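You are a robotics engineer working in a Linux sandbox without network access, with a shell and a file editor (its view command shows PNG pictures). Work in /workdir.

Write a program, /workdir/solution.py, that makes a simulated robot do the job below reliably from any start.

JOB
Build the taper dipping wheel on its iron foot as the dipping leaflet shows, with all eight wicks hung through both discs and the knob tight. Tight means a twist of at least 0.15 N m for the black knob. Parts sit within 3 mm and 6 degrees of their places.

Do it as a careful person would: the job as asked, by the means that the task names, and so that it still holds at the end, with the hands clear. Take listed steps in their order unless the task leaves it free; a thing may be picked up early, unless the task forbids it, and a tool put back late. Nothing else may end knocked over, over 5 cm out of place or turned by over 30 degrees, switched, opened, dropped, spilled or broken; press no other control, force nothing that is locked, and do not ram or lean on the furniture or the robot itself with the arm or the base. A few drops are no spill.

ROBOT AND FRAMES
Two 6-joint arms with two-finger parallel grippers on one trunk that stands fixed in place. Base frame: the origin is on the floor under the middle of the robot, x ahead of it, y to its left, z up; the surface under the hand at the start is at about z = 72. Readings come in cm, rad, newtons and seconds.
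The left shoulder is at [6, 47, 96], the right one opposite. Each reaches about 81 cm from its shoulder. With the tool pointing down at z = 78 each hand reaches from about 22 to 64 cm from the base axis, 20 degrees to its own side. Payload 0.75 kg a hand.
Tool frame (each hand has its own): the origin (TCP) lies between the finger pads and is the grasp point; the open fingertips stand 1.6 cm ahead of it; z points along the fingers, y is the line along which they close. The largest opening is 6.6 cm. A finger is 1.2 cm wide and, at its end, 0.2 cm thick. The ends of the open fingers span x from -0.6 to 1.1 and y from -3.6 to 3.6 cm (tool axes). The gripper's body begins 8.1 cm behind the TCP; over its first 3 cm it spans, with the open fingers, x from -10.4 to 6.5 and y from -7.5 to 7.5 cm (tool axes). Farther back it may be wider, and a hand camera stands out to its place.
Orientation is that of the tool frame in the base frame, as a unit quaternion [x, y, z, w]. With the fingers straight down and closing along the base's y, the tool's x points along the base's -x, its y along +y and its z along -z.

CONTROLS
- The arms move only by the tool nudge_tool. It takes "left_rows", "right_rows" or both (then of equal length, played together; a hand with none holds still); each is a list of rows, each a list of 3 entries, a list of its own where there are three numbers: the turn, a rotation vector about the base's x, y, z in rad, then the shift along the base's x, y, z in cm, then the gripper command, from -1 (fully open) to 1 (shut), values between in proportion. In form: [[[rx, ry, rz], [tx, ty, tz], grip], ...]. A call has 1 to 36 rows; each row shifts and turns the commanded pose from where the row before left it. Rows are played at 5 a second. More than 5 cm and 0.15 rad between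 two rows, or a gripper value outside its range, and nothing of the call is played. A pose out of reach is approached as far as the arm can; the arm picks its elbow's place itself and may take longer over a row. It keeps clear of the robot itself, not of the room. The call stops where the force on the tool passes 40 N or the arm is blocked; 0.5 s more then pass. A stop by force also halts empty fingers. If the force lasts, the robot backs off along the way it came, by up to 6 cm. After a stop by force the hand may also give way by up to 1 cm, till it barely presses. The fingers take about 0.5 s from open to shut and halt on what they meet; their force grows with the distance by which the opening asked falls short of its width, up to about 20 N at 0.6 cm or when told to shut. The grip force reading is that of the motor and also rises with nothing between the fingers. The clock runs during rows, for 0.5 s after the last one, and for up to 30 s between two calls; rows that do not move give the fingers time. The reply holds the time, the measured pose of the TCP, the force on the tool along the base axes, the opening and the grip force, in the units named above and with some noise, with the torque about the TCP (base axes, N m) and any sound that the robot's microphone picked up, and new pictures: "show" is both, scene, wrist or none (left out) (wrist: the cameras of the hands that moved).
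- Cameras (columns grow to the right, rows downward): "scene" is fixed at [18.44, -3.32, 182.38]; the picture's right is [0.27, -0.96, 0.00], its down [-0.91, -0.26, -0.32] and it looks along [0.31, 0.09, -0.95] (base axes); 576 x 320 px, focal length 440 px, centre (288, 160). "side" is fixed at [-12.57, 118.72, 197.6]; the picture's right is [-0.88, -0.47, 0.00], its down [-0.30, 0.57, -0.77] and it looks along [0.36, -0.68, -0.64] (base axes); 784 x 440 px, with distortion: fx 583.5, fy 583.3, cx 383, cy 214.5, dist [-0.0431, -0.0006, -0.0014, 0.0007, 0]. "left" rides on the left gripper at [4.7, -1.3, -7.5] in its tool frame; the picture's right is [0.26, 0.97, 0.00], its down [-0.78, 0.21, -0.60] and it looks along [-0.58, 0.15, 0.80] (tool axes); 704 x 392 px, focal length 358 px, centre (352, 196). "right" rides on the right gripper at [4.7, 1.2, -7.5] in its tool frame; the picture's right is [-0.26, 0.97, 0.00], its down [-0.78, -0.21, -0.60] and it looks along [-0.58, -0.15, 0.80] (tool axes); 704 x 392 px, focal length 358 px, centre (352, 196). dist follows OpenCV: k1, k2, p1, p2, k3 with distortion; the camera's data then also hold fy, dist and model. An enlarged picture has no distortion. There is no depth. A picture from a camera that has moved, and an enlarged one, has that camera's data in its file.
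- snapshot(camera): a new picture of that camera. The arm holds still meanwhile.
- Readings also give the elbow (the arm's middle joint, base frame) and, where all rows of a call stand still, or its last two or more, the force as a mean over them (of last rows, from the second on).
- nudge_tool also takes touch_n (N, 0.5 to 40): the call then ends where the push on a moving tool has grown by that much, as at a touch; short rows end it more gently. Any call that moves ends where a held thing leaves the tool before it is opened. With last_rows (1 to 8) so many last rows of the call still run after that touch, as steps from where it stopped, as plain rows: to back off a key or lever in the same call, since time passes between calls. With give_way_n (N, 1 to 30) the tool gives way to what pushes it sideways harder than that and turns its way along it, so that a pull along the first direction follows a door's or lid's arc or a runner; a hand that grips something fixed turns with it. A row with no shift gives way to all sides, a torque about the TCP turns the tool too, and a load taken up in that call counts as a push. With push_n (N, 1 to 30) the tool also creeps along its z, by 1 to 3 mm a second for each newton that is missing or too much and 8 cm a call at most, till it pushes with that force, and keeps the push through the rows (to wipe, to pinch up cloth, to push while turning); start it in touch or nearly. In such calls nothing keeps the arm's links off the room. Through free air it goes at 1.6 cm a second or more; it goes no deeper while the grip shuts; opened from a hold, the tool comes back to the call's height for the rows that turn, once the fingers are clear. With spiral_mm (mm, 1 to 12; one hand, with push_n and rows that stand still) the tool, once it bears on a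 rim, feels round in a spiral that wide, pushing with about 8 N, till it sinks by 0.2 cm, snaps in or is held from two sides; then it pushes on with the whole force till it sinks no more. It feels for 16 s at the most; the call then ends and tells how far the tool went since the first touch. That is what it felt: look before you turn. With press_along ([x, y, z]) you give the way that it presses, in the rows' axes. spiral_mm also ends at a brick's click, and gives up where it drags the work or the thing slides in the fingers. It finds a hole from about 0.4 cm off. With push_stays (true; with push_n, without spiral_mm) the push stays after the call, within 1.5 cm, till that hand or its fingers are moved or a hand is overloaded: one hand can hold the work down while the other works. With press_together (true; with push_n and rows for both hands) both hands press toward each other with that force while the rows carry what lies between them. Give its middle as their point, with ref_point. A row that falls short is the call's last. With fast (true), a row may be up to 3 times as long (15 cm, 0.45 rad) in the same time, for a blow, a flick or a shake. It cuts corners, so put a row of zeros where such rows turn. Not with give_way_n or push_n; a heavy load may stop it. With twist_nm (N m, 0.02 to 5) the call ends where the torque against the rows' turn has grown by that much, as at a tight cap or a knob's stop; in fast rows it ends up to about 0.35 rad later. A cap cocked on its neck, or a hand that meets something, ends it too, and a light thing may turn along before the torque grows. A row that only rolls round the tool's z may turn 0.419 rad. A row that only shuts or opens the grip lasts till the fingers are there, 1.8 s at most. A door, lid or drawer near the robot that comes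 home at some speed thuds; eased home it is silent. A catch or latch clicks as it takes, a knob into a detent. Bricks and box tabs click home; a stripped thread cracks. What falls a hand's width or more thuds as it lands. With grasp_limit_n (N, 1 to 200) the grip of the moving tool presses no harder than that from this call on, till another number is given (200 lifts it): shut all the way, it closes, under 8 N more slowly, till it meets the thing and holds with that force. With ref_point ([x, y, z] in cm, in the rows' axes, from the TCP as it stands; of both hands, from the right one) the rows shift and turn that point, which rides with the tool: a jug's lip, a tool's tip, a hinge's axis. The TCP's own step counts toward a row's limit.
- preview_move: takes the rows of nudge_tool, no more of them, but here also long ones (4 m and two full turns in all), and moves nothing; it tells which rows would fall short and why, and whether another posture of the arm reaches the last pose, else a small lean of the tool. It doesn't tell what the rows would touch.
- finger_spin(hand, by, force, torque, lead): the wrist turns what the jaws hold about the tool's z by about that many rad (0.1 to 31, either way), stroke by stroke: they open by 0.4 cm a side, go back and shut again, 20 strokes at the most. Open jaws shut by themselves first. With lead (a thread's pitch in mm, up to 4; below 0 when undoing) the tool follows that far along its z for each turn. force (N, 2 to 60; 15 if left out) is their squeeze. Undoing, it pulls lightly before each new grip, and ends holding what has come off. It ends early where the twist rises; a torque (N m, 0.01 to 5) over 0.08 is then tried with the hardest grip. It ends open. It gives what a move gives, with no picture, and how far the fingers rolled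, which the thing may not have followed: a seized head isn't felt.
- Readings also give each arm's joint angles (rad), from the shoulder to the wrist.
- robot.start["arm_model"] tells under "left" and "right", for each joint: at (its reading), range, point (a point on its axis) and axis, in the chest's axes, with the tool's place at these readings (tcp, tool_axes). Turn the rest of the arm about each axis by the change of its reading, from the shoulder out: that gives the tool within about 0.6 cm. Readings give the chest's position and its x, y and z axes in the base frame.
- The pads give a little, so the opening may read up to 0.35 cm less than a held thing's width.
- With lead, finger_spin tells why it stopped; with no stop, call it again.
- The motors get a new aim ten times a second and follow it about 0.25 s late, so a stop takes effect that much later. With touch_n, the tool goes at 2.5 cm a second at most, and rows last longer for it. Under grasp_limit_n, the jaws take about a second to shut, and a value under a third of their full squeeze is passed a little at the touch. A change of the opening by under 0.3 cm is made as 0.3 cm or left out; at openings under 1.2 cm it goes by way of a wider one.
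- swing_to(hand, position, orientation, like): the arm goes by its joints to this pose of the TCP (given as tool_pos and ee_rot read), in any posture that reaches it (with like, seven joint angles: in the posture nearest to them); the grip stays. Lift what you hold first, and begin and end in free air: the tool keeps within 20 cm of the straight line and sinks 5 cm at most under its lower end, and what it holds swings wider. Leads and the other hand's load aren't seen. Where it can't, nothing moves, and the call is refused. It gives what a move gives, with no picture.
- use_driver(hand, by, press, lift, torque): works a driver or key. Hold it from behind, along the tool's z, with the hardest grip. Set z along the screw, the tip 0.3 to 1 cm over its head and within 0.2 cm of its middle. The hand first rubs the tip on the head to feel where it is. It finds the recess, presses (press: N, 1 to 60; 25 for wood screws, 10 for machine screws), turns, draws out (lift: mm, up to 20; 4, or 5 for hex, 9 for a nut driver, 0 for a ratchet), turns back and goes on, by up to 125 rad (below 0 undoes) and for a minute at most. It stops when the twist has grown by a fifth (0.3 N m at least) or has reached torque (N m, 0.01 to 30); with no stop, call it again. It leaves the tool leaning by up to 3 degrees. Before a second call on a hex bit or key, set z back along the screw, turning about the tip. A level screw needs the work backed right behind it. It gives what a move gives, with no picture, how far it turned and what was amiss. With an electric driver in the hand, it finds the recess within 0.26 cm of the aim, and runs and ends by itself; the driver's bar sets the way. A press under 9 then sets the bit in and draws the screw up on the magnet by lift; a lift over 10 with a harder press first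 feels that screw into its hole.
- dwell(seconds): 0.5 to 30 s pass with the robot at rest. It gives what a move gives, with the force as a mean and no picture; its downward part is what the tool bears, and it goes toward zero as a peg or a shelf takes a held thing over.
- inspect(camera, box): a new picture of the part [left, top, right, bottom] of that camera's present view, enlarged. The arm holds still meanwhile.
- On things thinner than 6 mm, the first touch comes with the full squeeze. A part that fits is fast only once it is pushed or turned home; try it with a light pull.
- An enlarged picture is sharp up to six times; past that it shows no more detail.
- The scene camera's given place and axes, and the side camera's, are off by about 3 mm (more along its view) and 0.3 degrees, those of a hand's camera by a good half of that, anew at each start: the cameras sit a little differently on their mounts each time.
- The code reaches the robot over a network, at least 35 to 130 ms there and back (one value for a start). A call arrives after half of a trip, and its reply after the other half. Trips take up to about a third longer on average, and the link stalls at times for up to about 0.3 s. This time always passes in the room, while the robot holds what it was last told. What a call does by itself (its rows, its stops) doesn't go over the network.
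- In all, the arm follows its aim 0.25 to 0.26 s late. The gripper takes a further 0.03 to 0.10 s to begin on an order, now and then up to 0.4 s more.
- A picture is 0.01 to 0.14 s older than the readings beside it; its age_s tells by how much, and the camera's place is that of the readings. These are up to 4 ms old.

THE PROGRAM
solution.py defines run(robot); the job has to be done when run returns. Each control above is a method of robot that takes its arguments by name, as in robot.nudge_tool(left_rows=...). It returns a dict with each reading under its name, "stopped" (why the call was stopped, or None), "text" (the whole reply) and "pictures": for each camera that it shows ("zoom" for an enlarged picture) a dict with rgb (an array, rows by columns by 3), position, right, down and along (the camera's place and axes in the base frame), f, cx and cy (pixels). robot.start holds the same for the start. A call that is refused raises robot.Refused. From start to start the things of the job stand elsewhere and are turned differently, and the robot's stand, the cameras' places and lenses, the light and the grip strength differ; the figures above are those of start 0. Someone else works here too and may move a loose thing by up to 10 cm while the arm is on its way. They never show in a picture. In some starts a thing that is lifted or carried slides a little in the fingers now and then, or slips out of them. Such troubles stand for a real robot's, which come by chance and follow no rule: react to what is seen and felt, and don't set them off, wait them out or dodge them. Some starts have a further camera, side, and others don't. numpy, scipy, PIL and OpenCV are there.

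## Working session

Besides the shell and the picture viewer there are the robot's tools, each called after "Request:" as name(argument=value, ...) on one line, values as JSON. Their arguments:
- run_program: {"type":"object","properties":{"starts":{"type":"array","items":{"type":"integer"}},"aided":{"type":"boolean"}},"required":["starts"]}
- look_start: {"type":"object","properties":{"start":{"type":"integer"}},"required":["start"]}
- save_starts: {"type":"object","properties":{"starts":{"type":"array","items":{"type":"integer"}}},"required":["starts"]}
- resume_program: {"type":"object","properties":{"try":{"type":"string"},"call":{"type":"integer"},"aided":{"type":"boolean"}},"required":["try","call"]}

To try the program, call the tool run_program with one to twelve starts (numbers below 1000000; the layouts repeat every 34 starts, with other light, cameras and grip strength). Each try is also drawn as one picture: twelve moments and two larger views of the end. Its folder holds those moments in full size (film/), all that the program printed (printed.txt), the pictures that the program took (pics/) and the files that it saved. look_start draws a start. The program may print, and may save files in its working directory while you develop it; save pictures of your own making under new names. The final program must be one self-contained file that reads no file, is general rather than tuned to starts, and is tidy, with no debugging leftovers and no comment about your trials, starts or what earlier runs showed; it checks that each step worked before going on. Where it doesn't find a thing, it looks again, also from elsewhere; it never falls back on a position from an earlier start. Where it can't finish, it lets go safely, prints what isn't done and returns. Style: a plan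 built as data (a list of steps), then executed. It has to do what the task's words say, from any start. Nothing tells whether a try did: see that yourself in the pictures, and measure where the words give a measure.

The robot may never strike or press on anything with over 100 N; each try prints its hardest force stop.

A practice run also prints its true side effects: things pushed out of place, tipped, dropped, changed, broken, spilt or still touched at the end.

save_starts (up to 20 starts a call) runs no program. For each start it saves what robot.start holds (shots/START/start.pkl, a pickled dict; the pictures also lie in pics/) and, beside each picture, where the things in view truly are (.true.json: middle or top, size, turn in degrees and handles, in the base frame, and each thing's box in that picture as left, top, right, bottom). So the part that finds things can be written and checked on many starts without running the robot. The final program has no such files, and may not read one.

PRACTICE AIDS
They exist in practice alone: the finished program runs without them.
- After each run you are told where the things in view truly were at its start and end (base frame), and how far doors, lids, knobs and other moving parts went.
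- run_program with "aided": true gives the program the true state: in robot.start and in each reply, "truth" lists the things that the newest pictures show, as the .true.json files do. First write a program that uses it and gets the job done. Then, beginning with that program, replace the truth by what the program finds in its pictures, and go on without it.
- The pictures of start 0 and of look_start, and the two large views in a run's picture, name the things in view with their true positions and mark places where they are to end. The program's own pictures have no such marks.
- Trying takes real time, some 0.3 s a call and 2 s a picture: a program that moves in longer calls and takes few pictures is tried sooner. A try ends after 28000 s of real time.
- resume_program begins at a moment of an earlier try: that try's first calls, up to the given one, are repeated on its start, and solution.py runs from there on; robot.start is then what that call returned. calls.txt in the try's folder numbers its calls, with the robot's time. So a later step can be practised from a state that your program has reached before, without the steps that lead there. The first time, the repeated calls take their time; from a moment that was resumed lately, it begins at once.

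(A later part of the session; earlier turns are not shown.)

```bash
cd /workdir && cat src/c_parts.py src/c_parts_kinds.py src/d_fit.py
```

```text
# ---------------------------------------------------------------- the parts
# Each part's frame has its origin at its lower end and z along its axis.

TABLE, MAT = 72.0, 0.6
BORE, HUB, HOLE_CIRCLE = 0.73, 1.5, 4.5
FOOT_PLATE, FOOT_TOP = 1.45, 3.45
POST_HALF, COLLAR_TOP, POST_SHOULDER, POST_TOP = 0.7, 3.0, 13.4, 14.5
WICK_SHANK, WICK_LENGTH, WICK_HEAD = 9.0, 10.5, 0.74
RACK_TOP, RACK_POST = 10.85, (-6.0, 5.0)
RACK_HOLES = [(x, y) for x in (3.0, 8.0) for y in (-7.5, -2.5, 2.5, 7.5)]


def disc_shape(radius, plate, height, holes):
    shape = Shape(Drum(radius, 0, plate), Drum(HUB, plate, height))
    shape.ring(radius, 0, worth=0.7, fine=plate < 0.4)
    shape.ring(radius, plate)
    shape.ring(HUB, height, worth=0.7)
    shape.ring(HUB, plate, worth=0.4)
    shape.flank(HUB, plate, height)
    shape.square(BORE, height, worth=1.5)
    for angle in np.arange(holes) * np.pi / 4:
        centre = HOLE_CIRCLE * np.cos(angle), HOLE_CIRCLE * np.sin(angle)
        shape.ring(0.45, plate - 0.12, centre, mouth=plate)
        shape.ring(0.57, plate, centre, worth=0.4, fine=True)
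    return shape


def foot_shape():
    boss = (-1.7, 1.7)
    shape = Shape(Drum(7, 0, 1.0), Drum(6.55, 1.0, FOOT_PLATE), box(boss, boss, (FOOT_PLATE, FOOT_TOP)))
    shape.ring(7, 0, worth=0.2)
    shape.shoulder(7, FOOT_PLATE, 0.45)
    shape.flank(7, 0, 1.0)
    shape.square(1.7, FOOT_TOP)
    shape.square(1.7, FOOT_PLATE)
    shape.uprights(boss, boss, (FOOT_PLATE, FOOT_TOP))
    shape.square(0.85, FOOT_TOP, worth=0.6, fine=True)
    shape.square(BORE, FOOT_TOP - 0.12, mouth=FOOT_TOP)
    return shape


def sleeve_shape():
    shape = Shape(Drum(1.4, 0, 4.6))
    shape.flank(1.4, 0, 4.6)
    for z in (0, 4.6):
        shape.ring(1.4, z)
        shape.square(BORE, z, worth=1.5)
    return shape


def post_shape():
    side = (-POST_HALF, POST_HALF)
    shape = Shape(Drum(1.4, 2.4, COLLAR_TOP), box(side, side, (0, 13.2)), Drum(0.26, 13.2, POST_TOP))
    shape.ring(1.4, 2.4, worth=0.7)
    shape.ring(1.4, COLLAR_TOP)
    shape.flank(1.4, 2.4, COLLAR_TOP)
    shape.uprights(side, side, (COLLAR_TOP, 13.2))
    shape.uprights(side, side, (0.2, 2.4))
    shape.square(POST_HALF, COLLAR_TOP, worth=0.5)
    shape.square(POST_HALF, 13.2)
    shape.square(0.55, POST_SHOULDER, worth=0.5, fine=True)
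    shape.flank(0.26, POST_SHOULDER, POST_TOP - 0.1)
    shape.ring(0.2, POST_TOP, fine=True)
    return shape


def wick_shape():
    shape = Shape(Drum(WICK_HEAD, WICK_SHANK, 10.25), Drum(0.3, 0.4, WICK_SHANK))
    shape.flank(WICK_HEAD, WICK_SHANK + 0.1, 10.2)
    shape.ring(WICK_HEAD, WICK_SHANK + 0.04, worth=0.6)
    shape.shoulder(WICK_HEAD, 10.4, 0.25, worth=0.4)
    shape.flank(0.3, 1.35, WICK_SHANK)
    shape.ring(0.3, 1.34, fine=True)
    shape.flank(0.32, 0.5, 1.3)
    shape.flank(0.05, 0, 0.47, 0.32, worth=2.0)
    return shape


def knob_shape():
    shape = Shape(Drum(1.65, 1.39, 2.78), Drum(1.19, 0, 1.39), Drum(1.1, 2.78, 2.97), slack=0.055)
    shape.ring(1.19, 0, worth=1.5)
    shape.flank(1.19, 0, 1.39, worth=1.5)
    shape.flank(1.745, 1.39, 2.78)
    shape.ring(1.69, 1.39, worth=0.5)
    shape.ring(1.69, 2.78)
    return shape


def rack_shape():
    board, shelf = ((-10.5, 10.5), (-11, 11)), ((1.0, 10.0), (-10.5, 10.5))
    holder = [(c - 1.71, c + 1.71) for c in RACK_POST]
    under = RACK_TOP - 0.6
    shape = Shape(box(*board, (0, MAT)), box(*shelf, (under, RACK_TOP)), box(*holder, (MAT, 2.6)),
                  box(shelf[0], (9.72, 10.5), (MAT, under)), box(shelf[0], (-10.5, -9.72), (MAT, under)))
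    shape.outline(*board, 0, worth=0.3)
    shape.outline(*board, MAT - 0.04, worth=0.7)
    shape.outline(*shelf, RACK_TOP)
    shape.outline(*shelf, under)
    shape.uprights(shelf[0], (-10.5, -9.72, 9.72, 10.5), (MAT, under))
    shape.outline(*holder, 2.6)
    shape.outline(*holder, MAT, worth=0.4)
    shape.uprights(*holder, (MAT, 2.6))
    return shape


def leaflet_shape():
    corners = [(0, -20.8, 0.3), (0, 20.8, 0.3), (14.7, 20.8, 26.0), (14.7, -20.8, 26.0)]
    shape = Shape(Block(corners + [(17, -20.8, 0), (17, 20.8, 0)]))
    for k in range(4):
        shape.line(corners[k - 1], corners[k])
    return shape


LEAFLET, FOOT, RACK, POST, WICK = leaflet_shape(), foot_shape(), rack_shape(), post_shape(), wick_shape()
RED, BLUE, WHITE = disc_shape(5.6, 0.6, 2.0, 8), disc_shape(5.6, 0.6, 2.2, 8), disc_shape(4.6, 0.3, 1.7, 0)
SLEEVE, KNOB = sleeve_shape(), knob_shape()


# ---------------------------------------------------------------- kinds of things

# Each paint is told by its redness, blueness and lightness beside those of the table.
PAINTS = {
    "green": lambda r, b, light: (abs(r) < 0.06) & (abs(b) < 0.09) & (light > -0.6),
    "red": lambda r, b, light: (r > 0.3) & (b + 0.3 * r > 0.15) & (light > -0.9),
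    "blue": lambda r, b, light: (b - r > 0.17) & (b > 0.22),
    "white": lambda r, b, light: (b + r > 0.14) & (abs(b - r) < 0.2) & (b > 0) & (light > 0.1),
    "black": lambda r, b, light: (b + r > 0.14) & (abs(b - r) < 0.2) & (b > 0) & (light < 0.05),
    "steel": lambda r, b, light: (b + r > 0.14) & (abs(b - r) < 0.2) & (b > 0),
    "wood": lambda r, b, light: (r > 0.1) & (b < -0.06) & (b + 0.8 * r < 0.09 + 0.3 * np.maximum(light, 0)),
}


@dataclass(frozen=True, eq=False)
class Kind:
    """How a kind of thing looks, how it may rest and where it is gripped."""
    shape: Shape
    girth: float  # the radius that tells its distance in a picture
    paint: str
    area: tuple  # the least and the most of its paint that shows, in square cm
    spot: tuple  # the middle of that paint over the floor
    rests: list  # its poses on the floor
    rock: float  # how far it may be tipped from those
    width: float = 0.0
    ledge: float = 0.0  # the fingertips stay above this height
    square: bool = False  # it fits its seat only at quarter turns
    flat: bool = False  # it is gripped only on its faces


def turned(rest, first, last, step):
    return [turn_z(yaw * DEG) @ rest for yaw in np.arange(first, last, step)]


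def lying(middle, height, slope=0.0):
    """On its side, with a point of its axis at a height over the floor."""
    return shift(z=height) @ turn_y(np.pi / 2 + slope * DEG) @ shift(z=-middle)


UPRIGHT = np.eye(4)
DISC_RESTS = turned(UPRIGHT, 0, 90, 7.5)
KINDS = {
    "foot": Kind(FOOT, 7.0, "black", (90, 260), 1.4, turned(UPRIGHT, -45, 45, 7.5), 0.002),
    "rack": Kind(RACK, 4.0, "wood", (130, 520), 10.0, turned(shift(-5), -30, 31, 4), 0.002),
    "leaflet": Kind(LEAFLET, 2.0, "white", (400, 2600), 13.0, turned(shift(-7), -30, 31, 3), 0.002),
    "post": Kind(POST, 5.0, "steel", (13, 50), 1.2, turned(lying(7.2, 1.1, 3.7), 0, 360, 5), 0.05, 1.4, 9.8, True, True),
    "red disc": Kind(RED, 5.6, "red", (55, 150), 0.6, DISC_RESTS, 0.06, 3.0, 0.85, True),
    "blue disc": Kind(BLUE, 5.6, "blue", (55, 150), 0.6, DISC_RESTS, 0.06, 3.0, 0.9, True),
    "white keeper": Kind(WHITE, 4.6, "white", (35, 100), 0.4, DISC_RESTS, 0.06, 3.0, 0.55, True),
    "sleeve": Kind(SLEEVE, 1.4, "wood", (3, 32), 2.0,
                   turned(UPRIGHT, 0, 90, 15) + turned(lying(2.3, 1.4), 0, 180, 10), 0.03, 2.8, 2.0, True),
    "knob": Kind(KNOB, 1.4, "black", (4.5, 22), 1.8,
                 [UPRIGHT, lying(1.5, 1.5, 90)] + turned(lying(1.8, 1.65), 0, 360, 12), 0.04, 3.4, 1.4),
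    "wick": Kind(WICK, 1.5, "wood", (3, 20), 0.5, turned(lying(5.8, 0.57, -2.6), 0, 360, 5), 0.04, 1.48, 9.25),
}


def new_parts():
    return [Part(name, kind) for name, kind in KINDS.items() for _ in range(8 if name == "wick" else 1)]


# ---------------------------------------------------------------- fitting shapes to pictures

EDGE_STEP = 2.5


@dataclass(eq=False)
class Body:
    """A shape at a pose.  What lies within its margin counts as hidden by it."""
    shape: Shape
    pose: np.ndarray
    margin: float = 0.08

    @property
    def middle(self):
        return carry(self.pose, self.shape.ball[0])


class Lens:
    """A pinhole camera at a pose.  Its screens ride with it: they are its own fingers."""

    def __init__(self, camera_pose, f, centre, size, screens=()):
        self.pose, self.f, self.centre, self.size = camera_pose, f, np.asarray(centre), np.asarray(size)
        self.screens = list(screens)

    @property
    def eye(self):
        return self.pose[:3, 3]

    def project(self, points):
        local = carry(inverse(self.pose), points)
        depth = np.maximum(local[..., 2], 0.5)
        return local[..., :2] / depth[..., None] * self.f + self.centre, depth

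    def on_level(self, pixels, z):
        flat = (np.asarray(pixels, float) - self.centre) / self.f
        rays = np.concatenate([flat, np.ones(flat.shape[:-1] + (1,))], -1) @ self.pose[:3, :3].T
        return self.eye + rays * ((z - self.eye[2]) / np.minimum(rays[..., 2:], -1e-3))

    def inside(self, pixels, border=3):
        return ((pixels > border) & (pixels < self.size - 1 - border)).all(-1)

    def shows(self, points, others=()):
        """Which points lie in the picture, hidden neither by the other bodies nor by the screens."""
        seen = self.inside(self.project(points)[0])
        rays = unit(points - self.eye)
        for body, frame in [(b, b.pose) for b in others] + [(b, self.pose @ b.pose) for b in self.screens]:
            middle, radius = body.shape.ball
            toward = carry(frame, middle) - self.eye
            near = seen & (toward @ toward - np.maximum(rays @ toward, 0) ** 2 < (radius + body.margin) ** 2)
            if near.any():
                back = inverse(frame)
                eye, local = carry(back, self.eye), carry(back, points[near])
                seen[near] = ~np.any([solid.hides(eye, local, body.margin) for solid in body.shape.solids], axis=0)
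        return seen

    def edges(self, body, others=(), pitch=5.0):
        """The rows of a body's edges that it shows, about `pitch` pixels apart."""
        eye = carry(inverse(body.pose), self.eye)
        step = 2 ** (np.round(2 * np.log2(pitch * np.linalg.norm(eye) / self.f)) / 2)
        rows = body.shape.edges(eye, step)
        return rows[self.shows(carry(body.pose, rows[:, [0, 1, 6]]), [b for b in others if b is not body])]


class View(Lens):
    """A picture with its lens."""

    def __init__(self, picture, camera_pose, screens=()):
        self.rgb = cv2.GaussianBlur(np.asarray(picture["rgb"], np.float32)[..., :3], (0, 0), 0.8)
        super().__init__(camera_pose, picture["f"], [picture["cx"] - 0.5, picture["cy"] - 0.5],
                         self.rgb.shape[1::-1], screens)
        self.maps = {}

    def sample(self, pixels):
        grid = pixels.astype(np.float32).reshape(len(pixels), -1, 2)
        return cv2.remap(self.rgb, grid, None, cv2.INTER_LINEAR,
                         borderMode=cv2.BORDER_REPLICATE).reshape(pixels.shape[:-1] + (3,))

    def edge_maps(self, cell):
        """For eight directions, how surely an edge runs through each cell of the picture."""
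        if cell not in self.maps:
            small = cv2.resize(self.rgb, None, fx=1 / cell, fy=1 / cell, interpolation=cv2.INTER_AREA)
            gain = np.sqrt(110 / (small.mean(2, keepdims=True) + 25)) / 8
            dx, dy = cv2.Sobel(small, -1, 1, 0) * gain, cv2.Sobel(small, -1, 0, 1) * gain
            xx, xy, yy = (dx * dx).sum(2), (dx * dy).sum(2), (dy * dy).sum(2)
            layers = []
            for a in np.arange(8) * np.pi / 8:
                power = np.abs(xx * np.cos(a) ** 2 + 2 * xy * np.cos(a) * np.sin(a) + yy * np.sin(a) ** 2)
                layers.append(power / (power + (1.6 * EDGE_STEP) ** 2) * (power / (xx + yy + 1e-6)) ** 3)
            self.maps[cell] = np.array(layers, np.float32)
        return self.maps[cell]


class Trace:
    """The edge points of a body that one view shows."""

    def __init__(self, view, body, others=(), pitch=5.0):
        self.view, self.body = view, body
        self.rows = view.edges(body, others, pitch)
        self.worth = self.rows[:, 7]
        self.update()
        ahead = self.points + 0.01 * self.rows[:, 3:6] @ body.pose[:3, :3].T
        self.along = unit(view.project(ahead)[0] - self.pixels)
        self.normals, self.origin = self.along @ [[0, 1], [-1, 0]], self.pixels

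    def update(self):
        self.points = carry(self.body.pose, self.rows[:, :3])
        self.pixels, self.depth = self.view.project(self.points)

    def search(self, reach):
        """Finds the colour steps across each edge point, within reach (cm)."""
        half = int(np.clip(max(reach, 3 * self.body.shape.slack) * self.view.f / np.median(self.depth), 4, 70)) + 2
        offsets = np.arange(-half, half + 1)
        across = self.origin[:, None] + offsets[:, None] * self.normals[:, None]
        strips = [self.view.sample(across + k * self.along[:, None]) for k in (-1.5, 0, 1.5)]
        profile = sum(strips) / 3
        slope = np.linalg.norm(profile[:, 2:] - profile[:, :-2], axis=2) / 2
        aslant = np.linalg.norm(strips[2] - strips[0], axis=2)[:, 2:-2] / 3 / (slope[:, 1:-1] + 0.3)
        slope *= np.sqrt(110 / (profile[:, 1:-1].mean(2) + 25))
        before, peak, after = slope[:, :-2], slope[:, 1:-1], slope[:, 2:]
        found = (peak > before) & (peak >= after) & self.view.inside(across[:, 2:-2], 1)
        self.offsets = offsets[2:-2] + np.clip(
            0.5 * (before - after) / np.minimum(before - 2 * peak + after, -1e-6), -0.5, 0.5)
        self.strength = found * peak ** 3 / (peak ** 3 + EDGE_STEP ** 3) / (1 + (aslant / 0.55) ** 4)

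    def match(self, blur):
        """Each point's offset to its likeliest step (px), its weight and the width of the match."""
        moved = ((self.pixels - self.origin) * self.normals).sum(1)
        width = np.hypot(max(blur, self.body.shape.slack) * self.view.f / self.depth, 0.6)
        miss = self.offsets - moved[:, None]
        likely = self.strength * np.exp(-0.5 * (miss / width[:, None]) ** 2)
        index = np.arange(len(miss)), likely.argmax(1)
        return miss[index], likely[index], width

    def gradient(self):
        """How each point moves across its edge (px) when it is shifted in the base frame."""
        flat = (self.pixels - self.view.centre) / self.view.f
        local = np.c_[self.normals, -(self.normals * flat).sum(1)]
        return local @ self.view.pose[:3, :3].T * (self.view.f / self.depth)[:, None]


def agreement(view, body, others=(), blur=0.015):
    """The share of a body's edge points that lie on an edge of the picture."""
    trace = Trace(view, body, others)
    if trace.worth.sum() < 10:
        return 0.0
    trace.search(3 * blur)
    return trace.match(blur)[1] @ trace.worth / trace.worth.sum()


def fit(view, bodies, prior, reach, others=(), centre=None):
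    """Moves the view and the bodies till their shapes lie on the picture's edges.

    `prior` is the joint covariance of their twists, the view's first, about the poses in `centre`.
    Returns the covariance that is left.
    """
    free = [view] + list(bodies)
    centre = centre or [thing.pose for thing in free]
    information = np.linalg.inv(prior)
    everything = list(dict.fromkeys(list(bodies) + list(others)))
    for blur in [b for b in reach / 2 * 0.45 ** np.arange(8) if b > 0.012] + [0.008]:
        traces = [(k, Trace(view, body, everything)) for k, body in enumerate(bodies, 1)]
        traces = [(k, trace) for k, trace in traces if len(trace.rows) > 3]
        for _, trace in traces:
            trace.search(3 * blur)
        for _ in range(4):
            total = information.copy()
            pull = -information @ np.concatenate([between(a, b.pose) for a, b in zip(centre, free)])
            for k, trace in traces:
                trace.update()
                miss, weight, width = trace.match(blur)
                weight = weight * trace.worth / width ** 2
                gradient = trace.gradient()
                rows = np.c_[np.cross(gradient, trace.points - view.eye), -gradient,
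                             np.cross(trace.points - trace.body.pose[:3, 3], gradient), gradient]
                slots = np.r_[0:6, 6 * k:6 * k + 6]
                total[np.ix_(slots, slots)] += rows.T @ (rows * weight[:, None])
                pull[slots] += rows.T @ (weight * miss)
            for thing, twist in zip(free, np.linalg.solve(total, pull).reshape(-1, 6)):
                thing.pose = nudged(thing.pose, twist)
    return np.linalg.inv(total)


def best_shift(view, bodies, reach, others=(), grain=0.12):
    """Slides the bodies' outline over a picture.  Returns the best score and the shift (cm) that gives it."""
    traces = [Trace(view, body, list(bodies) + list(others), pitch=7.0) for body in bodies]
    pixels, normals, worths, depths = (np.concatenate([getattr(t, name) for t in traces])
                                       for name in ("pixels", "normals", "worth", "depth"))
    if len(pixels) < 8:
        return 0.0, np.zeros(3)
    depth = np.median(depths)
    cell = max(1.0, 2 ** (np.round(2 * np.log2(grain * view.f / depth)) / 2))
    half = int(reach * view.f / depth / cell) + 1
    bins = np.round(np.arctan2(normals[:, 1], normals[:, 0]) / np.pi * 8).astype(int) % 8
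    spots = np.round((pixels + 0.5) / cell - 0.5).astype(int)
    padded = np.pad(view.edge_maps(cell), ((0, 0), (half + 1, half + 1), (half + 1, half + 1)), constant_values=0.1)
    score = np.zeros((2 * half + 1,) * 2, np.float32)
    for k, (u, v), worth in zip(bins, spots + 1, worths):
        score += worth * padded[k, v:v + 2 * half + 1, u:u + 2 * half + 1]
    grid = np.arange(-half, half + 1) / half
    score *= (1 - 0.1 * (grid ** 2 + grid[:, None] ** 2)) / worths.sum()
    v, u = np.unravel_index(score.argmax(), score.shape)
    return float(score[v, u]), view.pose[:3, :2] @ [u - half, v - half] * cell * depth / view.f
```

```bash
cd /workdir && cat src/e_arm.py src/f_belief.py src/g_hand.py
```

```text
# ---------------------------------------------------------------- the arm's build

SHOULDER = np.array([6.0, 47.0, 96.0])
UPPER_ARM, FOREARM, WRIST_TO_TCP = np.array([5.96, 0.0, 30.0]), 30.0, 19.98
JOINT_LOW = np.array([-2.0, -1.5, 0.50, -2.8, 0.22, -2.9])
JOINT_HIGH = np.array([2.0, 1.19, 2.85, 2.8, 2.10, 2.9])
OPEN = 6.6
PINCH = np.array([0.39, 0.0, 1.3])
FINGERTIPS = np.array([[0.88, 0.04, 1.78], [-0.11, 0.0, 1.68]])


class Linkage:
    """The kinematics of one arm: waist, shoulder, elbow, forearm roll, wrist pitch and wrist roll."""

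    def __init__(self, side):
        self.sign = 1 if side == "right" else -1
        self.base = SHOULDER * [1, -self.sign, 1]

    def frames(self, q):
        s = self.sign
        waist = shift(*self.base) @ turn_z(s * q[0])
        shoulder = waist @ turn_y(q[1])
        elbow = shoulder @ shift(*UPPER_ARM) @ turn_y(q[2])
        roll = elbow @ shift(z=FOREARM) @ turn_z(s * q[3])
        pitch = roll @ turn_y(q[4])
        return waist, shoulder, elbow, roll, pitch, pitch @ turn_z(s * q[5]) @ shift(z=WRIST_TO_TCP)

    def tool(self, q):
        return self.frames(q)[5]

    def jacobian(self, q, point):
        """The twist about a point of the hand for each joint's turn."""
        frames = np.array(self.frames(q))
        axes = frames[np.arange(6), :3, [2, 1, 1, 2, 1, 2]] * np.array([self.sign, 1, 1, self.sign, 1, self.sign])[:, None]
        return np.c_[axes, np.cross(axes, point - frames[:, :3, 3])].T

    def solve(self, tool):
        """The joint angles for a pose of the tool; a pose out of reach gives a straight elbow."""
        x, y, z = tool[:3, 3] - WRIST_TO_TCP * tool[:3, 2] - self.base
        upper, crank = np.linalg.norm(UPPER_ARM), np.arctan2(UPPER_ARM[0], UPPER_ARM[2])
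        bend = np.arccos(np.clip((x * x + y * y + z * z - upper ** 2 - FOREARM ** 2) / (2 * upper * FOREARM), -1, 1))
        waist = np.arctan2(y, x)
        lift = np.arctan2(np.hypot(x, y), z) - np.arctan2(FOREARM * np.sin(bend), upper + FOREARM * np.cos(bend))
        w = (turn_z(waist) @ turn_y(lift + bend))[:3, :3].T @ tool[:3, :3]
        return np.array([self.sign * waist, lift - crank, bend + crank, self.sign * np.arctan2(w[1, 2], w[0, 2]),
                         np.arccos(np.clip(w[2, 2], -1, 1)), self.sign * np.arctan2(w[2, 1], -w[2, 0])])

    def weight(self, q):
        """The share of its largest gravity load that shoulder, elbow and wrist pitch bear."""
        frames = self.frames(q)
        out = frames[0][:3, 0]
        upper, fore, hand = unit(frames[2][:3, 3] - self.base) @ out, frames[2][:3, 2] @ out, frames[5][:3, 2] @ out
        return np.array([0.55 * upper + 0.35 * fore + 0.1 * hand, 0.75 * fore + 0.25 * hand, -frames[4][2, 0]])


def within_range(q, slack=0.0):
    return bool(np.all(q > JOINT_LOW - slack) and np.all(q < JOINT_HIGH + slack))


@functools.lru_cache(maxsize=None)
def hand_shape(sign, opening):
    """The gripper in its tool frame.  Its first two solids are the fingers; its edges are their tips'."""
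    finger = np.array([[-0.12, 0, 1.69], [0.89, 0.03, 1.79], [-0.12, 0.22, 1.69], [0.89, 0.22, 1.79],
                       [-2.5, 0.62, -4.7], [3.0, 0.62, -4.7], [-2.5, 3.3, -4.7], [3.0, 3.3, -4.7],
                       [-1.7, 0.7, -7.1], [2.3, 0.7, -7.1], [-1.7, 3.4, -7.1], [2.3, 3.4, -7.1]])
    a, b = FINGERTIPS
    outline = np.array([a + 2.5 * np.array([0.19, 0.47, -1]), a, b, b + 4 * np.array([-0.353, 0.096, -1])])
    fingers, outlines = ([(p + [0, opening / 2, 0]) * [1, side, 1] for side in (-1, 1)] for p in (finger, outline))
    shape = Shape(*map(Block, fingers), box((-2.3, 2.7), (-7.6, 7.6), (-9.8, -7.1)),
                  box((-2.8, 2.8), (-3.2, 3.2), (-22, -9.8)), box((-10.5, -2.3), (-4.4, 4.4), (-17, -9.6)),
                  box((2.7, 6.6), sorted((0.0, 2.7 * sign)), (-9.5, -7.6)))
    for points in outlines:
        for k in range(3):
            shape.line(points[k], points[k + 1])
    return shape


@functools.lru_cache(maxsize=None)
def fingertip_shape(sign, opening):
    shape = Shape()
    shape.lines = hand_shape(sign, opening).lines
    return shape


# ---------------------------------------------------------------- what is believed

class Trouble(Exception):
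    """A step did not go as it should."""


class Belief:
    """One joint covariance of the errors of arms and cameras and of the parts' poses."""

    def __init__(self):
        self.cov, self.members = np.zeros((0, 0)), []

    def enrol(self, member, cov):
        member.slot = slice(len(self.cov), len(self.cov) + len(cov))
        self.cov = block_diag(self.cov, cov)
        self.members.append(member)

    def reset(self, member, cov):
        self.cov[member.slot] = self.cov[:, member.slot] = 0
        self.loosen(member, cov)

    def loosen(self, member, cov):
        self.cov[member.slot, member.slot] += cov

    def tie(self, part, base, relative, play):
        """Sets a part on a base, so that it shares the base's doubts and has some play of its own."""
        part.pose = base.pose @ relative
        lever = np.block([[np.eye(3), np.zeros((3, 3))], [np.cross(relative[:3, 3], np.eye(3)), np.eye(3)]])
        rows = self.rows([(base, both(relative).T @ lever)])
        self.cov[part.slot] = rows @ self.cov
        self.cov[:, part.slot] = self.cov @ rows.T
        self.loosen(part, play)

    def rows(self, links):
        rows = np.zeros((6, len(self.cov)))
        for member, block in links:
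            rows[:, member.slot] = block
        return rows

    def learn(self, rows, prior, twists, left):
        """Takes in a fit that found these twists and narrowed their covariance from `prior` to `left`."""
        gain = np.linalg.solve(prior, rows @ self.cov).T
        self.cov -= gain @ (prior - left) @ gain.T
        self.cov = (self.cov + self.cov.T) / 2
        change = gain @ twists
        for member in self.members:
            member.correct(change[member.slot])


class Part(Body):
    """A thing of the job.  Its pose is None till it is found; in a hand it rides on the tool."""

    def __init__(self, name, kind):
        super().__init__(kind.shape, None)
        self.name, self.kind = name, kind
        self.holder = self.grip = None
        self.fitted = False

    def links(self):
        return [(self, both(self.pose))] + (self.holder.links(self.pose[:3, 3]) if self.holder else [])

    def correct(self, twist):
        step = nudged(np.eye(4), twist)
        if self.holder:
            self.grip = self.grip @ step
            self.follow()
        elif self.pose is not None:
            self.pose = self.pose @ step

    def follow(self):
        self.pose = self.holder.tool @ self.grip


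class Eye:
    """A camera, fixed or on a hand, with the error of its mount."""

    def __init__(self, name, picture, hand=None):
        self.name, self.hand, self.error = name, hand, np.zeros(6)
        self.f, self.centre, self.size = picture["f"], (picture["cx"], picture["cy"]), picture["rgb"].shape[1::-1]
        self.mount = inverse(self.carrier()) @ self.given(picture)

    @staticmethod
    def given(picture):
        u, _, v = np.linalg.svd(np.array([picture["right"], picture["down"], picture["along"]]).T)
        return pose(u @ v, picture["position"])

    def carrier(self):
        return self.hand.reading if self.hand else np.eye(4)

    def correct(self, change):
        self.error += change

    def links(self, lens):
        if self.hand:
            return [(self, both(self.hand.tool))] + self.hand.links(lens.eye)
        return [(self, np.eye(6))]

    def placed(self, mount, tool=None):
        """The camera's true pose and its screens."""
        mount = nudged(mount, self.error)
        if not self.hand:
            return mount, []
        fingers = Shape(*self.hand.shape(self.hand.opening if tool is None else OPEN).solids[:2])
        return (self.hand.tool if tool is None else tool) @ mount, [Body(fingers, inverse(mount), 0.12)]

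    def lens(self, tool=None):
        camera_pose, screens = self.placed(self.mount, tool)
        return Lens(camera_pose, self.f, self.centre, self.size, screens)

    def view(self, picture):
        return View(picture, *self.placed(inverse(self.carrier()) @ self.given(picture)))

    def looking(self, point, distance, elevation, azimuth):
        """The tool's pose at which the camera, level, sees a point between the open fingers."""
        along = np.array([np.cos(elevation) * np.cos(azimuth), np.cos(elevation) * np.sin(azimuth), -np.sin(elevation)])
        right = np.array([-np.sin(azimuth), np.cos(azimuth), 0])
        camera = pose(np.array([right, np.cross(along, right), along]).T, point - distance * along)
        return nudged(camera, np.r_[0.12 * right, 0, 0, 0]) @ inverse(self.mount)


# ---------------------------------------------------------------- driving an arm

JITTER = spread(0.003, 0.07)
STIFFNESS = np.array([200.0, 200.0, 200.0, 30.0, 60.0, 20.0])
FOREARM_SHAPE = Shape(box((-2.6, 2.6), (-3.4, 3.4), (-3, FOREARM + 2)))
UPPER_ARM_SHAPE = Shape(box((-3, 7), (-4, 4), (-3, 33)))


class Drive:
    """Makes rows for joint angles.  It learns each joint's dead band and sag and leads the joint by them."""

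    def __init__(self, linkage, q):
        self.linkage = linkage
        self.terms = 1e-3 * np.array([3.0, 1.0, 8.5, 3.5, 3.0, 3.5, 19.0, 22.0, 10.0, 3.0])
        self.cov = np.diag(np.r_[np.zeros(6), 1e-3 * np.array([0.8, 2, 1.5, 1, 1, 1, 3, 4, 3, 2])] ** 2)
        self.restart(q)

    def restart(self, q):
        self.sense = np.zeros(6)
        self.command = self.linkage.tool(q - self.lags(q) @ self.terms)
        self.cov[:6] = self.cov[:, :6] = 0
        self.cov[:6, :6] = spread(0.012, 0.5)

    def lags(self, q):
        """How far each joint rests from its aim, for each of the terms."""
        weight = self.linkage.weight(q)
        rows = np.c_[np.diag(-self.sense), np.zeros((6, 4))]
        rows[1, 6] = -self.sense[1] * abs(weight[0])
        rows[[1, 2, 4], [7, 8, 9]] = weight
        return rows

    def rows(self, q, path, grips, force=np.zeros(3)):
        rows, self.sense = [], np.zeros(6)
        for goal, grip in zip(path, grips):
            twist = np.zeros(6)
            if np.any(goal != q):
                self.sense = np.clip(self.sense + (goal - q) / 0.0015, -1, 1)
                spring = self.linkage.jacobian(goal, self.command[:3, 3])[3:].T @ force / 100 / STIFFNESS
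                aim = self.linkage.tool(goal - self.lags(goal) @ self.terms + spring)
                twist = between(self.command, aim)
                twist /= max(1, np.linalg.norm(twist[:3]) / 0.148, np.linalg.norm(twist[3:]) / 4.9)
                self.command, q = nudged(self.command, twist), goal
            rows.append([twist[:3].tolist(), twist[3:].tolist(), float(grip)])
        return rows

    def learn(self, q, goal):
        """Takes in where a move through free air has ended."""
        if np.abs(q - goal).max() > 0.25:
            return self.restart(q)
        back = np.linalg.pinv(self.linkage.jacobian(goal, self.command[:3, 3]))
        own = block_diag(self.command[:3, :3], np.eye(3))
        rows = np.c_[back @ own, self.lags(goal)]
        noise = back @ JITTER @ back.T + np.diag((0.001 + 0.012 * (1 - np.abs(self.sense))) ** 2)
        self.cov += np.diag(np.r_[np.full(3, 4e-4), np.full(3, 0.02), np.full(10, 2e-4)] ** 2)
        gain = np.linalg.solve(rows @ self.cov @ rows.T + noise, rows @ self.cov).T
        change = gain @ (q - goal)
        self.cov -= gain @ rows @ self.cov
        self.command = nudged(self.command, own @ change[:6])
        self.terms += change[6:]


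class Hand:
    """An arm with its gripper.  Its errors are joint offsets, flex under its weight and a shift of its base."""

    PRIOR = np.diag(np.r_[DEG * np.array([0.8, 0.7, 0.7, 2.5, 2.0, 2.5, 0.4, 0.4, 0.3]), 0.3, 0.2, 0.25] ** 2)

    def __init__(self, side, reply):
        self.side, self.linkage = side, Linkage(side)
        self.errors, self.load, self.grip = np.zeros(12), None, -1.0
        self.read(reply)
        self.drive = Drive(self.linkage, self.q)
        self.eye = Eye(side, reply["pictures"][side], self)

    def read(self, reply):
        self.reading = pose(Rotation.from_quat(reply[self.side + "_ee_rot"]).as_matrix(), reply[self.side + "_tool_pos"])
        self.q = self.linkage.solve(self.reading)
        roll = reply[self.side + "_joint angles"][4]
        if abs(wrap(self.q[3] - roll)) > np.pi / 2:
            self.q[3:] = wrap(self.q[3] + np.pi), -self.q[4], wrap(self.q[5] + np.pi)
        self.opening = reply[self.side + "_gripper_width"]
        self.force = np.array(reply[self.side + "_wrist_force"])
        self.correct(np.zeros(12))

    def correct(self, change):
        self.errors += change
        self.tool = self.tool_at(self.q)
        if self.load:
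            self.load.follow()

    def bias(self, q):
        return np.c_[np.eye(6), np.eye(6)[:, [1, 2, 4]] * self.linkage.weight(q)]

    def tool_at(self, q):
        return shift(*self.errors[9:]) @ self.linkage.tool(q + self.bias(q) @ self.errors[:9])

    def aim(self, tool):
        """The joint readings at which the tool truly has this pose."""
        q = self.linkage.solve(shift(*-self.errors[9:]) @ tool)
        return q - self.bias(q - self.errors[:6]) @ self.errors[:9]

    def links(self, point):
        return [(self, np.c_[self.linkage.jacobian(self.q, point) @ self.bias(self.q), np.eye(6)[:, 3:]])]

    def shape(self, opening):
        return hand_shape(self.linkage.sign, round(float(opening), 1))

    def bodies(self, q=None, opening=None):
        """The gripper, the forearm and the upper arm."""
        q = self.q if q is None else q
        frames = self.linkage.frames(q)
        return [Body(self.shape(self.opening if opening is None else opening), self.tool_at(q), 0.2),
                Body(FOREARM_SHAPE, frames[2], 0.5), Body(UPPER_ARM_SHAPE, frames[1], 0.5)]

    def line(self, goal, start=None):
        """Joint angles along the straight way to a pose."""
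        start = self.tool if start is None else start
        twist = between(start, goal)
        count = int(max(np.linalg.norm(twist[:3]) / 0.1, np.linalg.norm(twist[3:]) / 1.5)) + 1
        return [self.aim(nudged(start, twist * k / count)) for k in range(1, count + 1)]

    def paced(self, way, pace):
        """One set of joint angles for each row along a way, eased in and out."""
        way = np.array([self.q] + list(way))
        tools = [self.linkage.tool(q) for q in way]
        twists = np.array([between(a, b) for a, b in zip(tools, tools[1:])])
        lengths = np.max([np.linalg.norm(twists[:, :3], axis=1) / 0.125, np.linalg.norm(twists[:, 3:], axis=1) / 3.6,
                          np.abs(np.diff(way, axis=0)).max(1) / 0.18], axis=0) / pace + 1e-9
        for count in itertools.count(1):
            speeds = np.minimum(np.minimum(np.arange(count) + 1, count - np.arange(count)) / 3, 1)
            if speeds.sum() >= lengths.sum():
                break
        marks = np.cumsum(speeds) * lengths.sum() / speeds.sum()
        return np.array([np.interp(marks, np.r_[0, np.cumsum(lengths)], joint) for joint in way.T]).T


def strain(q):
    """How awkward a posture is: near a straight elbow, a straight wrist or a joint's end."""
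    near = np.maximum(1 - np.minimum(q - JOINT_LOW, JOINT_HIGH - q) / [0.3, 0.1, 0.5, 0.8, 0.35, 0.4], 0)
    return near @ near + 0.12 * q[3] ** 2 + 0.03 * q[5] ** 2
```

```bash
cd /workdir && cat src/h_move.py src/i_look.py
```

```text
# ---------------------------------------------------------------- moving

ROBOT = [Body(Shape(box((-30, 17.3), (-62, 62), (78, 84.2))), np.eye(4))] + [
    Body(Shape(Drum(8.0, 84, 93)), shift(SHOULDER[0], side * SHOULDER[1])) for side in (-1, 1)]
NEXT_PLACE = [Body(Shape(box((30, 100), (53, 110), (TABLE, TABLE + 8))), np.eye(4))]
BUMPS = [(0, 0), (0.08, 0), (0.16, 0), (0.16, 0.2), (0.26, 0), (0.3, 0.35), (0.4, 0.1), (0.5, 0.6), (0.7, 0.8)]


class Mover:
    """Moves the hands clear of the things on the bench."""

    def __init__(self, robot, parts):
        self.robot, self.parts, self.belief = robot, parts, Belief()
        self.left, self.right = self.hands = [Hand(side, robot.start) for side in ("left", "right")]
        self.scene = Eye("scene", robot.start["pictures"]["scene"])
        for hand in self.hands:
            self.belief.enrol(hand, Hand.PRIOR)
            self.belief.enrol(hand.eye, spread(0.15 * DEG, 0.18))
        self.belief.enrol(self.scene, spread(0.35 * DEG, (0.35, 0.35, 0.6)))
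        for part in parts:
            self.belief.enrol(part, spread(0.1, 1.0))

    def call(self, control, **arguments):
        reply = getattr(self.robot, control)(**arguments)
        for hand in self.hands:
            if hand.side + "_tool_pos" in reply:
                hand.read(reply)
        return reply

    def other(self, hand):
        return self.left if hand is self.right else self.right

    def known(self, *left_out):
        return [part for part in self.parts if part.pose is not None and part not in left_out]

    def play(self, hand, path, grips=None, free=True, force=np.zeros(3), **options):
        """Plays one row for each set of joint angles.  Returns why it stopped, or None."""
        grips = [hand.grip] * len(path) if grips is None else grips
        hand.grip = grips[-1]
        rows = hand.drive.rows(hand.q, path, grips, force)
        for first in range(0, len(rows), 36):
            stopped = self.call("nudge_tool", **{hand.side + "_rows": rows[first:first + 36]}, **options)["stopped"]
            if stopped:
                hand.drive.restart(hand.q)
                return stopped
        if free and hand.drive.sense.any():
            hand.drive.learn(hand.q, path[-1])
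        return None

    def move(self, hand, way, pace=1.0, opening=None):
        """Moves through free air; the jaws go to the opening as it sets out."""
        if opening is not None:
            hand.grip = grip_for(opening)
        path = hand.paced(way, pace)
        stopped = self.play(hand, list(path) + [path[-1]])
        if stopped:
            raise Trouble(f"the {hand.side} hand was stopped: {stopped}")

    def jaws(self, hand, opening, rows=2):
        self.play(hand, [hand.q] * rows, [grip_for(opening)] * rows)

    def settle(self, hand, goal, point, tolerance=0.07, tries=6):
        """Brings the tool to a pose, till a point that rides with it is off by less than the tolerance."""
        local = carry(inverse(goal), point)
        for attempt in range(tries + 1):
            miss = carry(hand.tool, local) - point
            if attempt == tries or (np.hypot(*miss[:2]) < tolerance and abs(miss[2]) < 2 * tolerance
                                    and np.linalg.norm(between(hand.tool, goal)[:3]) < 0.8 * DEG):
                return np.hypot(*miss[:2])
            self.move(hand, hand.line(goal), 0.5)

    def clearance(self, hand, q, opening, ignore=(), load=None, floor=None, arms=True):
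        """How much room a posture leaves.  More is asked of what lies farther from the fingertips."""
        gripper, forearm, _ = hand.bodies(q, opening)
        movers = [gripper, forearm] + ([Body(load[0].shape, gripper.pose @ load[1])] if load else [])
        obstacles = [(b, 0.0) for b in self.known(hand.load, *ignore) + ROBOT + NEXT_PLACE]
        if arms:
            obstacles += [(b, 2.0) for b in self.other(hand).bodies()]
        tip, least = carry(gripper.pose, PINCH), 5.0

        def asked(points):
            return np.clip(0.1 + 0.05 * (np.linalg.norm(points - tip, axis=1) - opening / 2), 0.1, 1.2)

        for mover in movers:
            skin = carry(mover.pose, mover.shape.skin)
            margin = asked(skin)
            least = min(least, (skin[:, 2] - (TABLE + MAT if floor is None else floor) - margin).min())
            for obstacle, extra in obstacles:
                reach = obstacle.shape.ball[1] + extra + least + 1.2
                if np.linalg.norm(mover.middle - obstacle.middle) > mover.shape.ball[1] + reach:
                    continue
                near = np.linalg.norm(skin - obstacle.middle, axis=1) < reach + 2
                if near.any():
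                    theirs = carry(obstacle.pose, obstacle.shape.skin)
                    gaps = np.r_[obstacle.shape.distance(carry(inverse(obstacle.pose), skin[near])) - margin[near],
                                 mover.shape.distance(carry(inverse(mover.pose), theirs)) - asked(theirs)]
                    least = min(least, gaps.min() - extra)
            if least < -1:
                break
        return least

    def route(self, hand, goal, opening):
        """A way in joint space to a posture, arched as far as needed to clear things; None without one."""
        load = (hand.load, hand.load.grip) if hand.load else None
        ends = [min(self.clearance(hand, q, opening, load=load), 1.5) - 0.15 for q in (hand.q, goal)]
        count = int(np.abs(goal - hand.q) @ [30, 30, 20, 5, 10, 4]) + 8
        along = np.linspace(0, 1, count + 1)[1:, None]
        for rise, fold in BUMPS:
            arch = np.sin(np.pi / 2 * np.minimum(np.minimum(along, 1 - along) / 0.3, 1))
            travel = np.clip((along - 0.1) / 0.8, 0, 1) if rise else along
            way = hand.q + travel * (goal - hand.q) + arch * [0, -rise, fold, 0, rise - fold, 0]
            way[:, 2] = np.minimum(way[:, 2], np.maximum(JOINT_HIGH[2], max(hand.q[2], goal[2])))
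            way[:, 4] = np.clip(way[:, 4], min(JOINT_LOW[4], hand.q[4]), JOINT_HIGH[4] + 0.05)
            places = np.array([hand.tool_at(q)[:3, 3] for q in way])
            wanted = np.minimum(1.5, np.minimum(
                ends[0] + 0.15 * np.linalg.norm(places - hand.tool[:3, 3], axis=1),
                ends[1] + 0.15 * np.linalg.norm(places - places[-1], axis=1)))
            order = np.argsort(np.arange(count) % 4, kind="stable")
            if all(self.clearance(hand, way[k], opening, load=load) >= wanted[k] for k in order):
                return way
        return None

    def travel(self, hand, goal, opening=None):
        """Takes a hand to a posture; the other one gives way if it has to."""
        width = hand.opening if opening is None else max(opening, hand.opening)
        way = self.route(hand, goal, width)
        if way is None:
            self.park(self.other(hand))
            way = self.route(hand, goal, width)
        if way is None:
            raise Trouble(f"there is no clear way for the {hand.side} hand")
        self.move(hand, way, 0.8 if hand.load else 1.0, opening)

    def park(self, hand):
        sign = hand.linkage.sign
        rest = hand.aim(shift(36, -36 * sign, TABLE + 32) @ turn_z(0.35 * sign) @ turn_y(np.pi - 0.3))
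        way = self.route(hand, rest, hand.opening)
        if way is None:
            raise Trouble(f"the {hand.side} hand has no clear way back")
        self.move(hand, way)


def grip_for(opening):
    return float(np.clip(1 - 2 * opening / OPEN, -1, 1))


# ---------------------------------------------------------------- looking

VIEW_NOISE = spread(0.1 * DEG, 0.045)
SEEN, SURE = 0.5, 0.55


@dataclass
class Fitting:
    """How well each part lies on a picture's edges, how unlikely that is, and what it teaches."""
    shares: list
    surprise: float
    lesson: tuple

    @property
    def good(self):
        return min(self.shares) > SEEN and self.surprise < 35 + 10 * len(self.shares)


def on_bench(points):
    return (points[..., 0] > 17) & (points[..., 0] < 100) & (np.abs(points[..., 1]) < 62)


class Looker(Mover):
    """Finds things and measures where they are."""

    def blockers(self, eye):
        return self.known() + ROBOT + [b for hand in self.hands if hand is not eye.hand for b in hand.bodies()]

    def vantage(self, hand, point, bodies, distance=24, elevations=(30, 40, 55), avoid=(), shun=()):
        """A clear posture from which a hand's camera sees the bodies well, unlike the azimuths to avoid."""
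        others, shun = self.blockers(hand.eye), list(shun) + self.other(hand).bodies()
        bearing = np.arctan2(*(point - hand.linkage.base)[1::-1])
        options = []
        for turn, (rank, elevation), far in itertools.product(
                DEG * np.arange(-75, 76, 15), enumerate(elevations), (0, 5)):
            tool = hand.eye.looking(point, distance + far, elevation * DEG, bearing + turn)
            q = hand.aim(tool)
            if within_range(q):
                repeat = sum(max(0, 1 - abs(wrap(bearing + turn - a)) / (50 * DEG)) for a in avoid)
                options.append((strain(q) + 0.15 * rank + 0.06 * far + 0.1 * turn ** 2 + 2 * repeat, q, tool))
        best, least = None, np.inf
        for cost, q, tool in sorted(options, key=lambda option: option[0]):
            if cost >= least:
                break
            lens = hand.eye.lens(tool)
            bare = Lens(lens.pose, lens.f, lens.centre + 5000, lens.size + 10000)
            for body in bodies:
                whole = bare.edges(body, [b for b in bodies if b is not body], 8)[:, 7].sum()
                cost += 3 * (1 - lens.edges(body, others, 8)[:, 7].sum() / max(whole, 1)) / len(bodies)
            gripper = hand.bodies(q, OPEN)[0]
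            skin = carry(gripper.pose, gripper.shape.skin)
            if cost < least and self.clearance(hand, q, OPEN, arms=False) > 1.0 and all(
                    b.shape.distance(carry(inverse(b.pose), skin)).min() > 4.5 for b in shun):
                best, least = q, cost
        return best

    def picture(self, eye, points=None, border=1.0):
        """A view of the camera, enlarged round the points."""
        if points is not None:
            lens = eye.lens()
            pixels, depth = lens.project(points)
            half = np.ptp(pixels, axis=0) / 2 + border * lens.f / np.median(depth)
            half = lens.size / 2 * max((2 * half / lens.size).max(), 1 / 5.8)
            if half[0] < 0.45 * lens.size[0]:
                middle = np.clip((pixels.min(0) + pixels.max(0)) / 2, half, lens.size - half)
                corners = [int(v) for v in np.r_[middle - half, middle + half]]
                return eye.view(self.call("inspect", camera=eye.name, box=corners)["pictures"]["zoom"])
        return eye.view(self.call("snapshot", camera=eye.name)["pictures"][eye.name])

    def doubts(self, eye, view, parts):
        """The rows that tie a view and parts to the belief, and the joint covariance of their twists."""
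        rows = np.vstack([self.belief.rows(eye.links(view))] + [self.belief.rows(p.links()) for p in parts])
        noise = [VIEW_NOISE]
        for part in parts:
            sight = part.middle - view.eye
            noise.append(spread(0.1 * DEG, 0.012) + block_diag(
                np.zeros((3, 3)), np.outer(sight, sight) * (0.005 / part.kind.girth) ** 2))
        return rows, rows @ self.belief.cov @ rows.T + block_diag(*noise)

    def trial(self, eye, view, parts, reach):
        """Fits parts to a view without keeping the result."""
        things, others = [view] + parts, self.blockers(eye)
        centre = [thing.pose for thing in things]
        rows, prior = self.doubts(eye, view, parts)
        if reach > 0.45:
            view.pose = shift(*-best_shift(view, parts, reach, others, np.clip(reach / 12, 0.1, 0.3))[1]) @ view.pose
        left = fit(view, parts, prior, np.clip(reach, 0.25, 0.7), others, centre)
        shares = [agreement(view, part, others) for part in parts]
        twists = np.concatenate([between(a, b.pose) for a, b in zip(centre, things)])
        for thing, start in zip(things, centre):
            thing.pose = start
        return Fitting(shares, twists @ np.linalg.solve(prior, twists), (rows, prior, twists, left))

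    def keep(self, view, fitting):
        self.belief.learn(*fitting.lesson)
        view.pose = nudged(view.pose, fitting.lesson[2][:6])

    def reach(self, eye, parts):
        """How far from where they are expected the parts may show."""
        lens = eye.lens()
        prior, most = self.doubts(eye, lens, parts)[1], 0.0
        for k, part in enumerate(parts, 1):
            rows = np.c_[-np.cross(part.middle - lens.eye, np.eye(3)), -np.eye(3),
                         np.cross(part.middle - part.pose[:3, 3], np.eye(3)), np.eye(3)]
            slots = np.r_[0:6, 6 * k:6 * k + 6]
            most = max(most, np.linalg.eigvalsh(rows @ prior[np.ix_(slots, slots)] @ rows.T)[-1])
        return min(3.2 * np.sqrt(most), 7.0)

    def study(self, eye, view, parts):
        """Learns from those of the parts that a view shows where they are expected.  Returns these."""
        others = self.blockers(eye)
        parts = [p for p in parts if view.edges(p, others)[:, 7].sum() > 15]
        while parts:
            fitting = self.trial(eye, view, parts, self.reach(eye, parts))
            if fitting.good:
                self.keep(view, fitting)
                break
            parts.pop(int(np.argmin(fitting.shares)))
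        return parts

    def look(self, eye, parts, points=None):
        if points is None:
            points = np.vstack([carry(p.pose, p.shape.corners) for p in parts])
        return self.study(eye, self.picture(eye, points, 0.5 + self.reach(eye, parts)), parts)

    def blobs(self, eye, view, kind):
        """The places on the bench where a view shows about as much of a paint as the kind has."""
        rgb = cv2.resize(view.rgb, None, fx=0.5, fy=0.5, interpolation=cv2.INTER_AREA) + 8
        pixels = np.dstack(np.meshgrid(np.arange(rgb.shape[1]), np.arange(rgb.shape[0]))) * 2 + 0.5
        ground = view.on_level(pixels, TABLE + MAT + 0.15)
        free = view.shows(ground.reshape(-1, 3), self.blockers(eye)).reshape(rgb.shape[:2])
        bench = free & on_bench(ground)
        if bench.sum() < 500:
            return []
        tones = np.log(np.dstack([rgb[..., 0] / rgb[..., 1], rgb[..., 2] / rgb[..., 1], rgb.mean(2)]))
        dullness = tones[bench][:, :2].max(1)
        tones -= np.median(tones[bench][dullness < np.percentile(dullness, 25)], axis=0)
        green, mask = (np.uint8(PAINTS[paint](*tones.transpose(2, 0, 1)) & free) for paint in ("green", kind.paint))
        top = ground[cv2.erode(green, np.ones((4, 4))) > 0][:, :2]
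        top = cv2.convexHull(np.float32(top)) if len(top) > 50 else None
        if kind.area[0] > 4:
            mask = cv2.morphologyEx(mask, cv2.MORPH_OPEN, np.ones((2, 2)))
        found = []
        for contour in cv2.findContours(cv2.dilate(mask, np.ones((2, 2))), cv2.RETR_EXTERNAL, cv2.CHAIN_APPROX_SIMPLE)[0]:
            rim = view.on_level(contour[:, 0] * 2 - 0.5, TABLE + kind.spot)
            moments = cv2.moments(cv2.convexHull(rim[:, :2].astype(np.float32)))
            if kind.area[0] < moments["m00"] < kind.area[1]:
                place = np.array([moments["m10"] / moments["m00"], moments["m01"] / moments["m00"], TABLE])
                solid = cv2.contourArea(rim[:, :2].astype(np.float32)) / moments["m00"]
                if top is not None and on_bench(place) and cv2.pointPolygonTest(top, place[:2], True) > -0.3 * kind.girth ** 2:
                    found.append((abs(np.log(moments["m00"] ** 2 / np.prod(kind.area))) - 3 * solid, place))
        return [place for _, place in sorted(found, key=lambda blob: blob[0])]

    def recognise(self, eye, view, part, place):
        """Tries the part's ways of resting near a place, and keeps the best if it fits."""
        kind, others, guesses = part.kind, self.blockers(eye), []
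        size, loose = kind.shape.ball[1], MAT / 2 * (kind.width > 0)
        for rest in kind.rests:
            guess = shift(*place) @ raised(rest, loose)
            score, offset = best_shift(view, [Body(kind.shape, guess)], 0.8 + 0.35 * size, others, 0.07 + 0.015 * size)
            ray = place + offset - view.eye
            guesses.append((score, shift(*(offset - ray * offset[2] / ray[2])) @ guess))
        trials = []
        for _, guess in sorted(guesses, key=lambda guess: -guess[0])[:4]:
            self.suppose(part, guess, (kind.rock, kind.rock, 0.15), (4.0, 4.0, 0.05 + loose))
            trials.append((self.trial(eye, view, [part], 0.45), guess))
        fitting, guess = max(trials, key=lambda trial: trial[0].shares[0] * trial[0].good)
        self.suppose(part, guess, (kind.rock, kind.rock, 0.15), (4.0, 4.0, 0.05 + loose))
        if fitting.good and fitting.shares[0] > SURE:
            self.keep(view, fitting)
        else:
            part.pose = None
        return part.pose is not None

    def suppose(self, part, guess, turn, place):
        """Sets a loose part's pose, with doubts about and along the base's axes."""
        part.pose = guess
        self.belief.reset(part, both(guess).T @ spread(turn, place) @ both(guess))

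    def spot(self, eye, view, part):
        """Seeks a part in a view, and takes a closer picture of what may be it."""
        middle, size = part.shape.ball
        for place in self.blobs(eye, view, part.kind)[:3]:
            closer = self.picture(eye, [place + part.kind.spot * UP], 1.0 + 1.2 * size)
            if self.recognise(eye, closer, part, place):
                return True
        return False

    def gauge_fingers(self, hand, view):
        """Finds how the camera sits on its hand from the fingertips in its picture."""
        tips = Body(fingertip_shape(hand.linkage.sign, round(hand.opening, 2)), hand.tool)
        rows = np.vstack([self.belief.rows([(hand.eye, both(hand.tool))]), self.belief.rows([])])
        prior = rows @ self.belief.cov @ rows.T + block_diag(spread(1e-3, 0.01), spread(0.003, 0.03))
        centre, screens, view.screens = [view.pose, tips.pose], view.screens, []
        view.pose = shift(*-best_shift(view, [tips], 0.6, grain=0.04)[1]) @ view.pose
        left = fit(view, [tips], prior, 0.2, centre=centre)
        good = agreement(view, tips) > 0.7
        if good:
            self.belief.learn(rows, prior, np.r_[between(centre[0], view.pose), between(centre[1], tips.pose)], left)
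        view.pose, view.screens = centre[0], screens
        return good

    def watch(self, hand, point, bodies, **wishes):
        """Takes a hand to where it sees the bodies.  Returns whether there is such a place."""
        q = self.vantage(hand, point, bodies, **wishes)
        if q is not None:
            self.travel(hand, q, OPEN)
        return q is not None

    def find(self, part):
        """Seeks a loose part from the fixed camera, then with the hands, nearest to its last place first."""
        last, part.pose = part.pose, None
        spots = [np.array([x, y, TABLE]) for x in (46, 32, 62) for y in (0, -24, 26, -42, 44)]
        if last is not None:
            last = np.r_[carry(last, part.shape.ball[0])[:2], TABLE]
            spots = sorted(spots + [last], key=lambda spot: np.linalg.norm(spot - last))
        elif self.spot(self.scene, self.picture(self.scene), part):
            return
        for elevations in ((60, 70, 50), (40, 30)):
            for spot in spots:
                for hand in sorted(self.hands, key=lambda h: np.linalg.norm(h.linkage.base - spot))[:1 + (abs(spot[1]) < 15)]:
                    if not hand.load and self.watch(hand, spot, [], distance=40, elevations=elevations):
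                        view = self.picture(hand.eye)
                        self.study(hand.eye, view, self.known())
                        if self.spot(hand.eye, view, part):
                            return
        raise Trouble(f"the {part.name} is nowhere to be seen")
```

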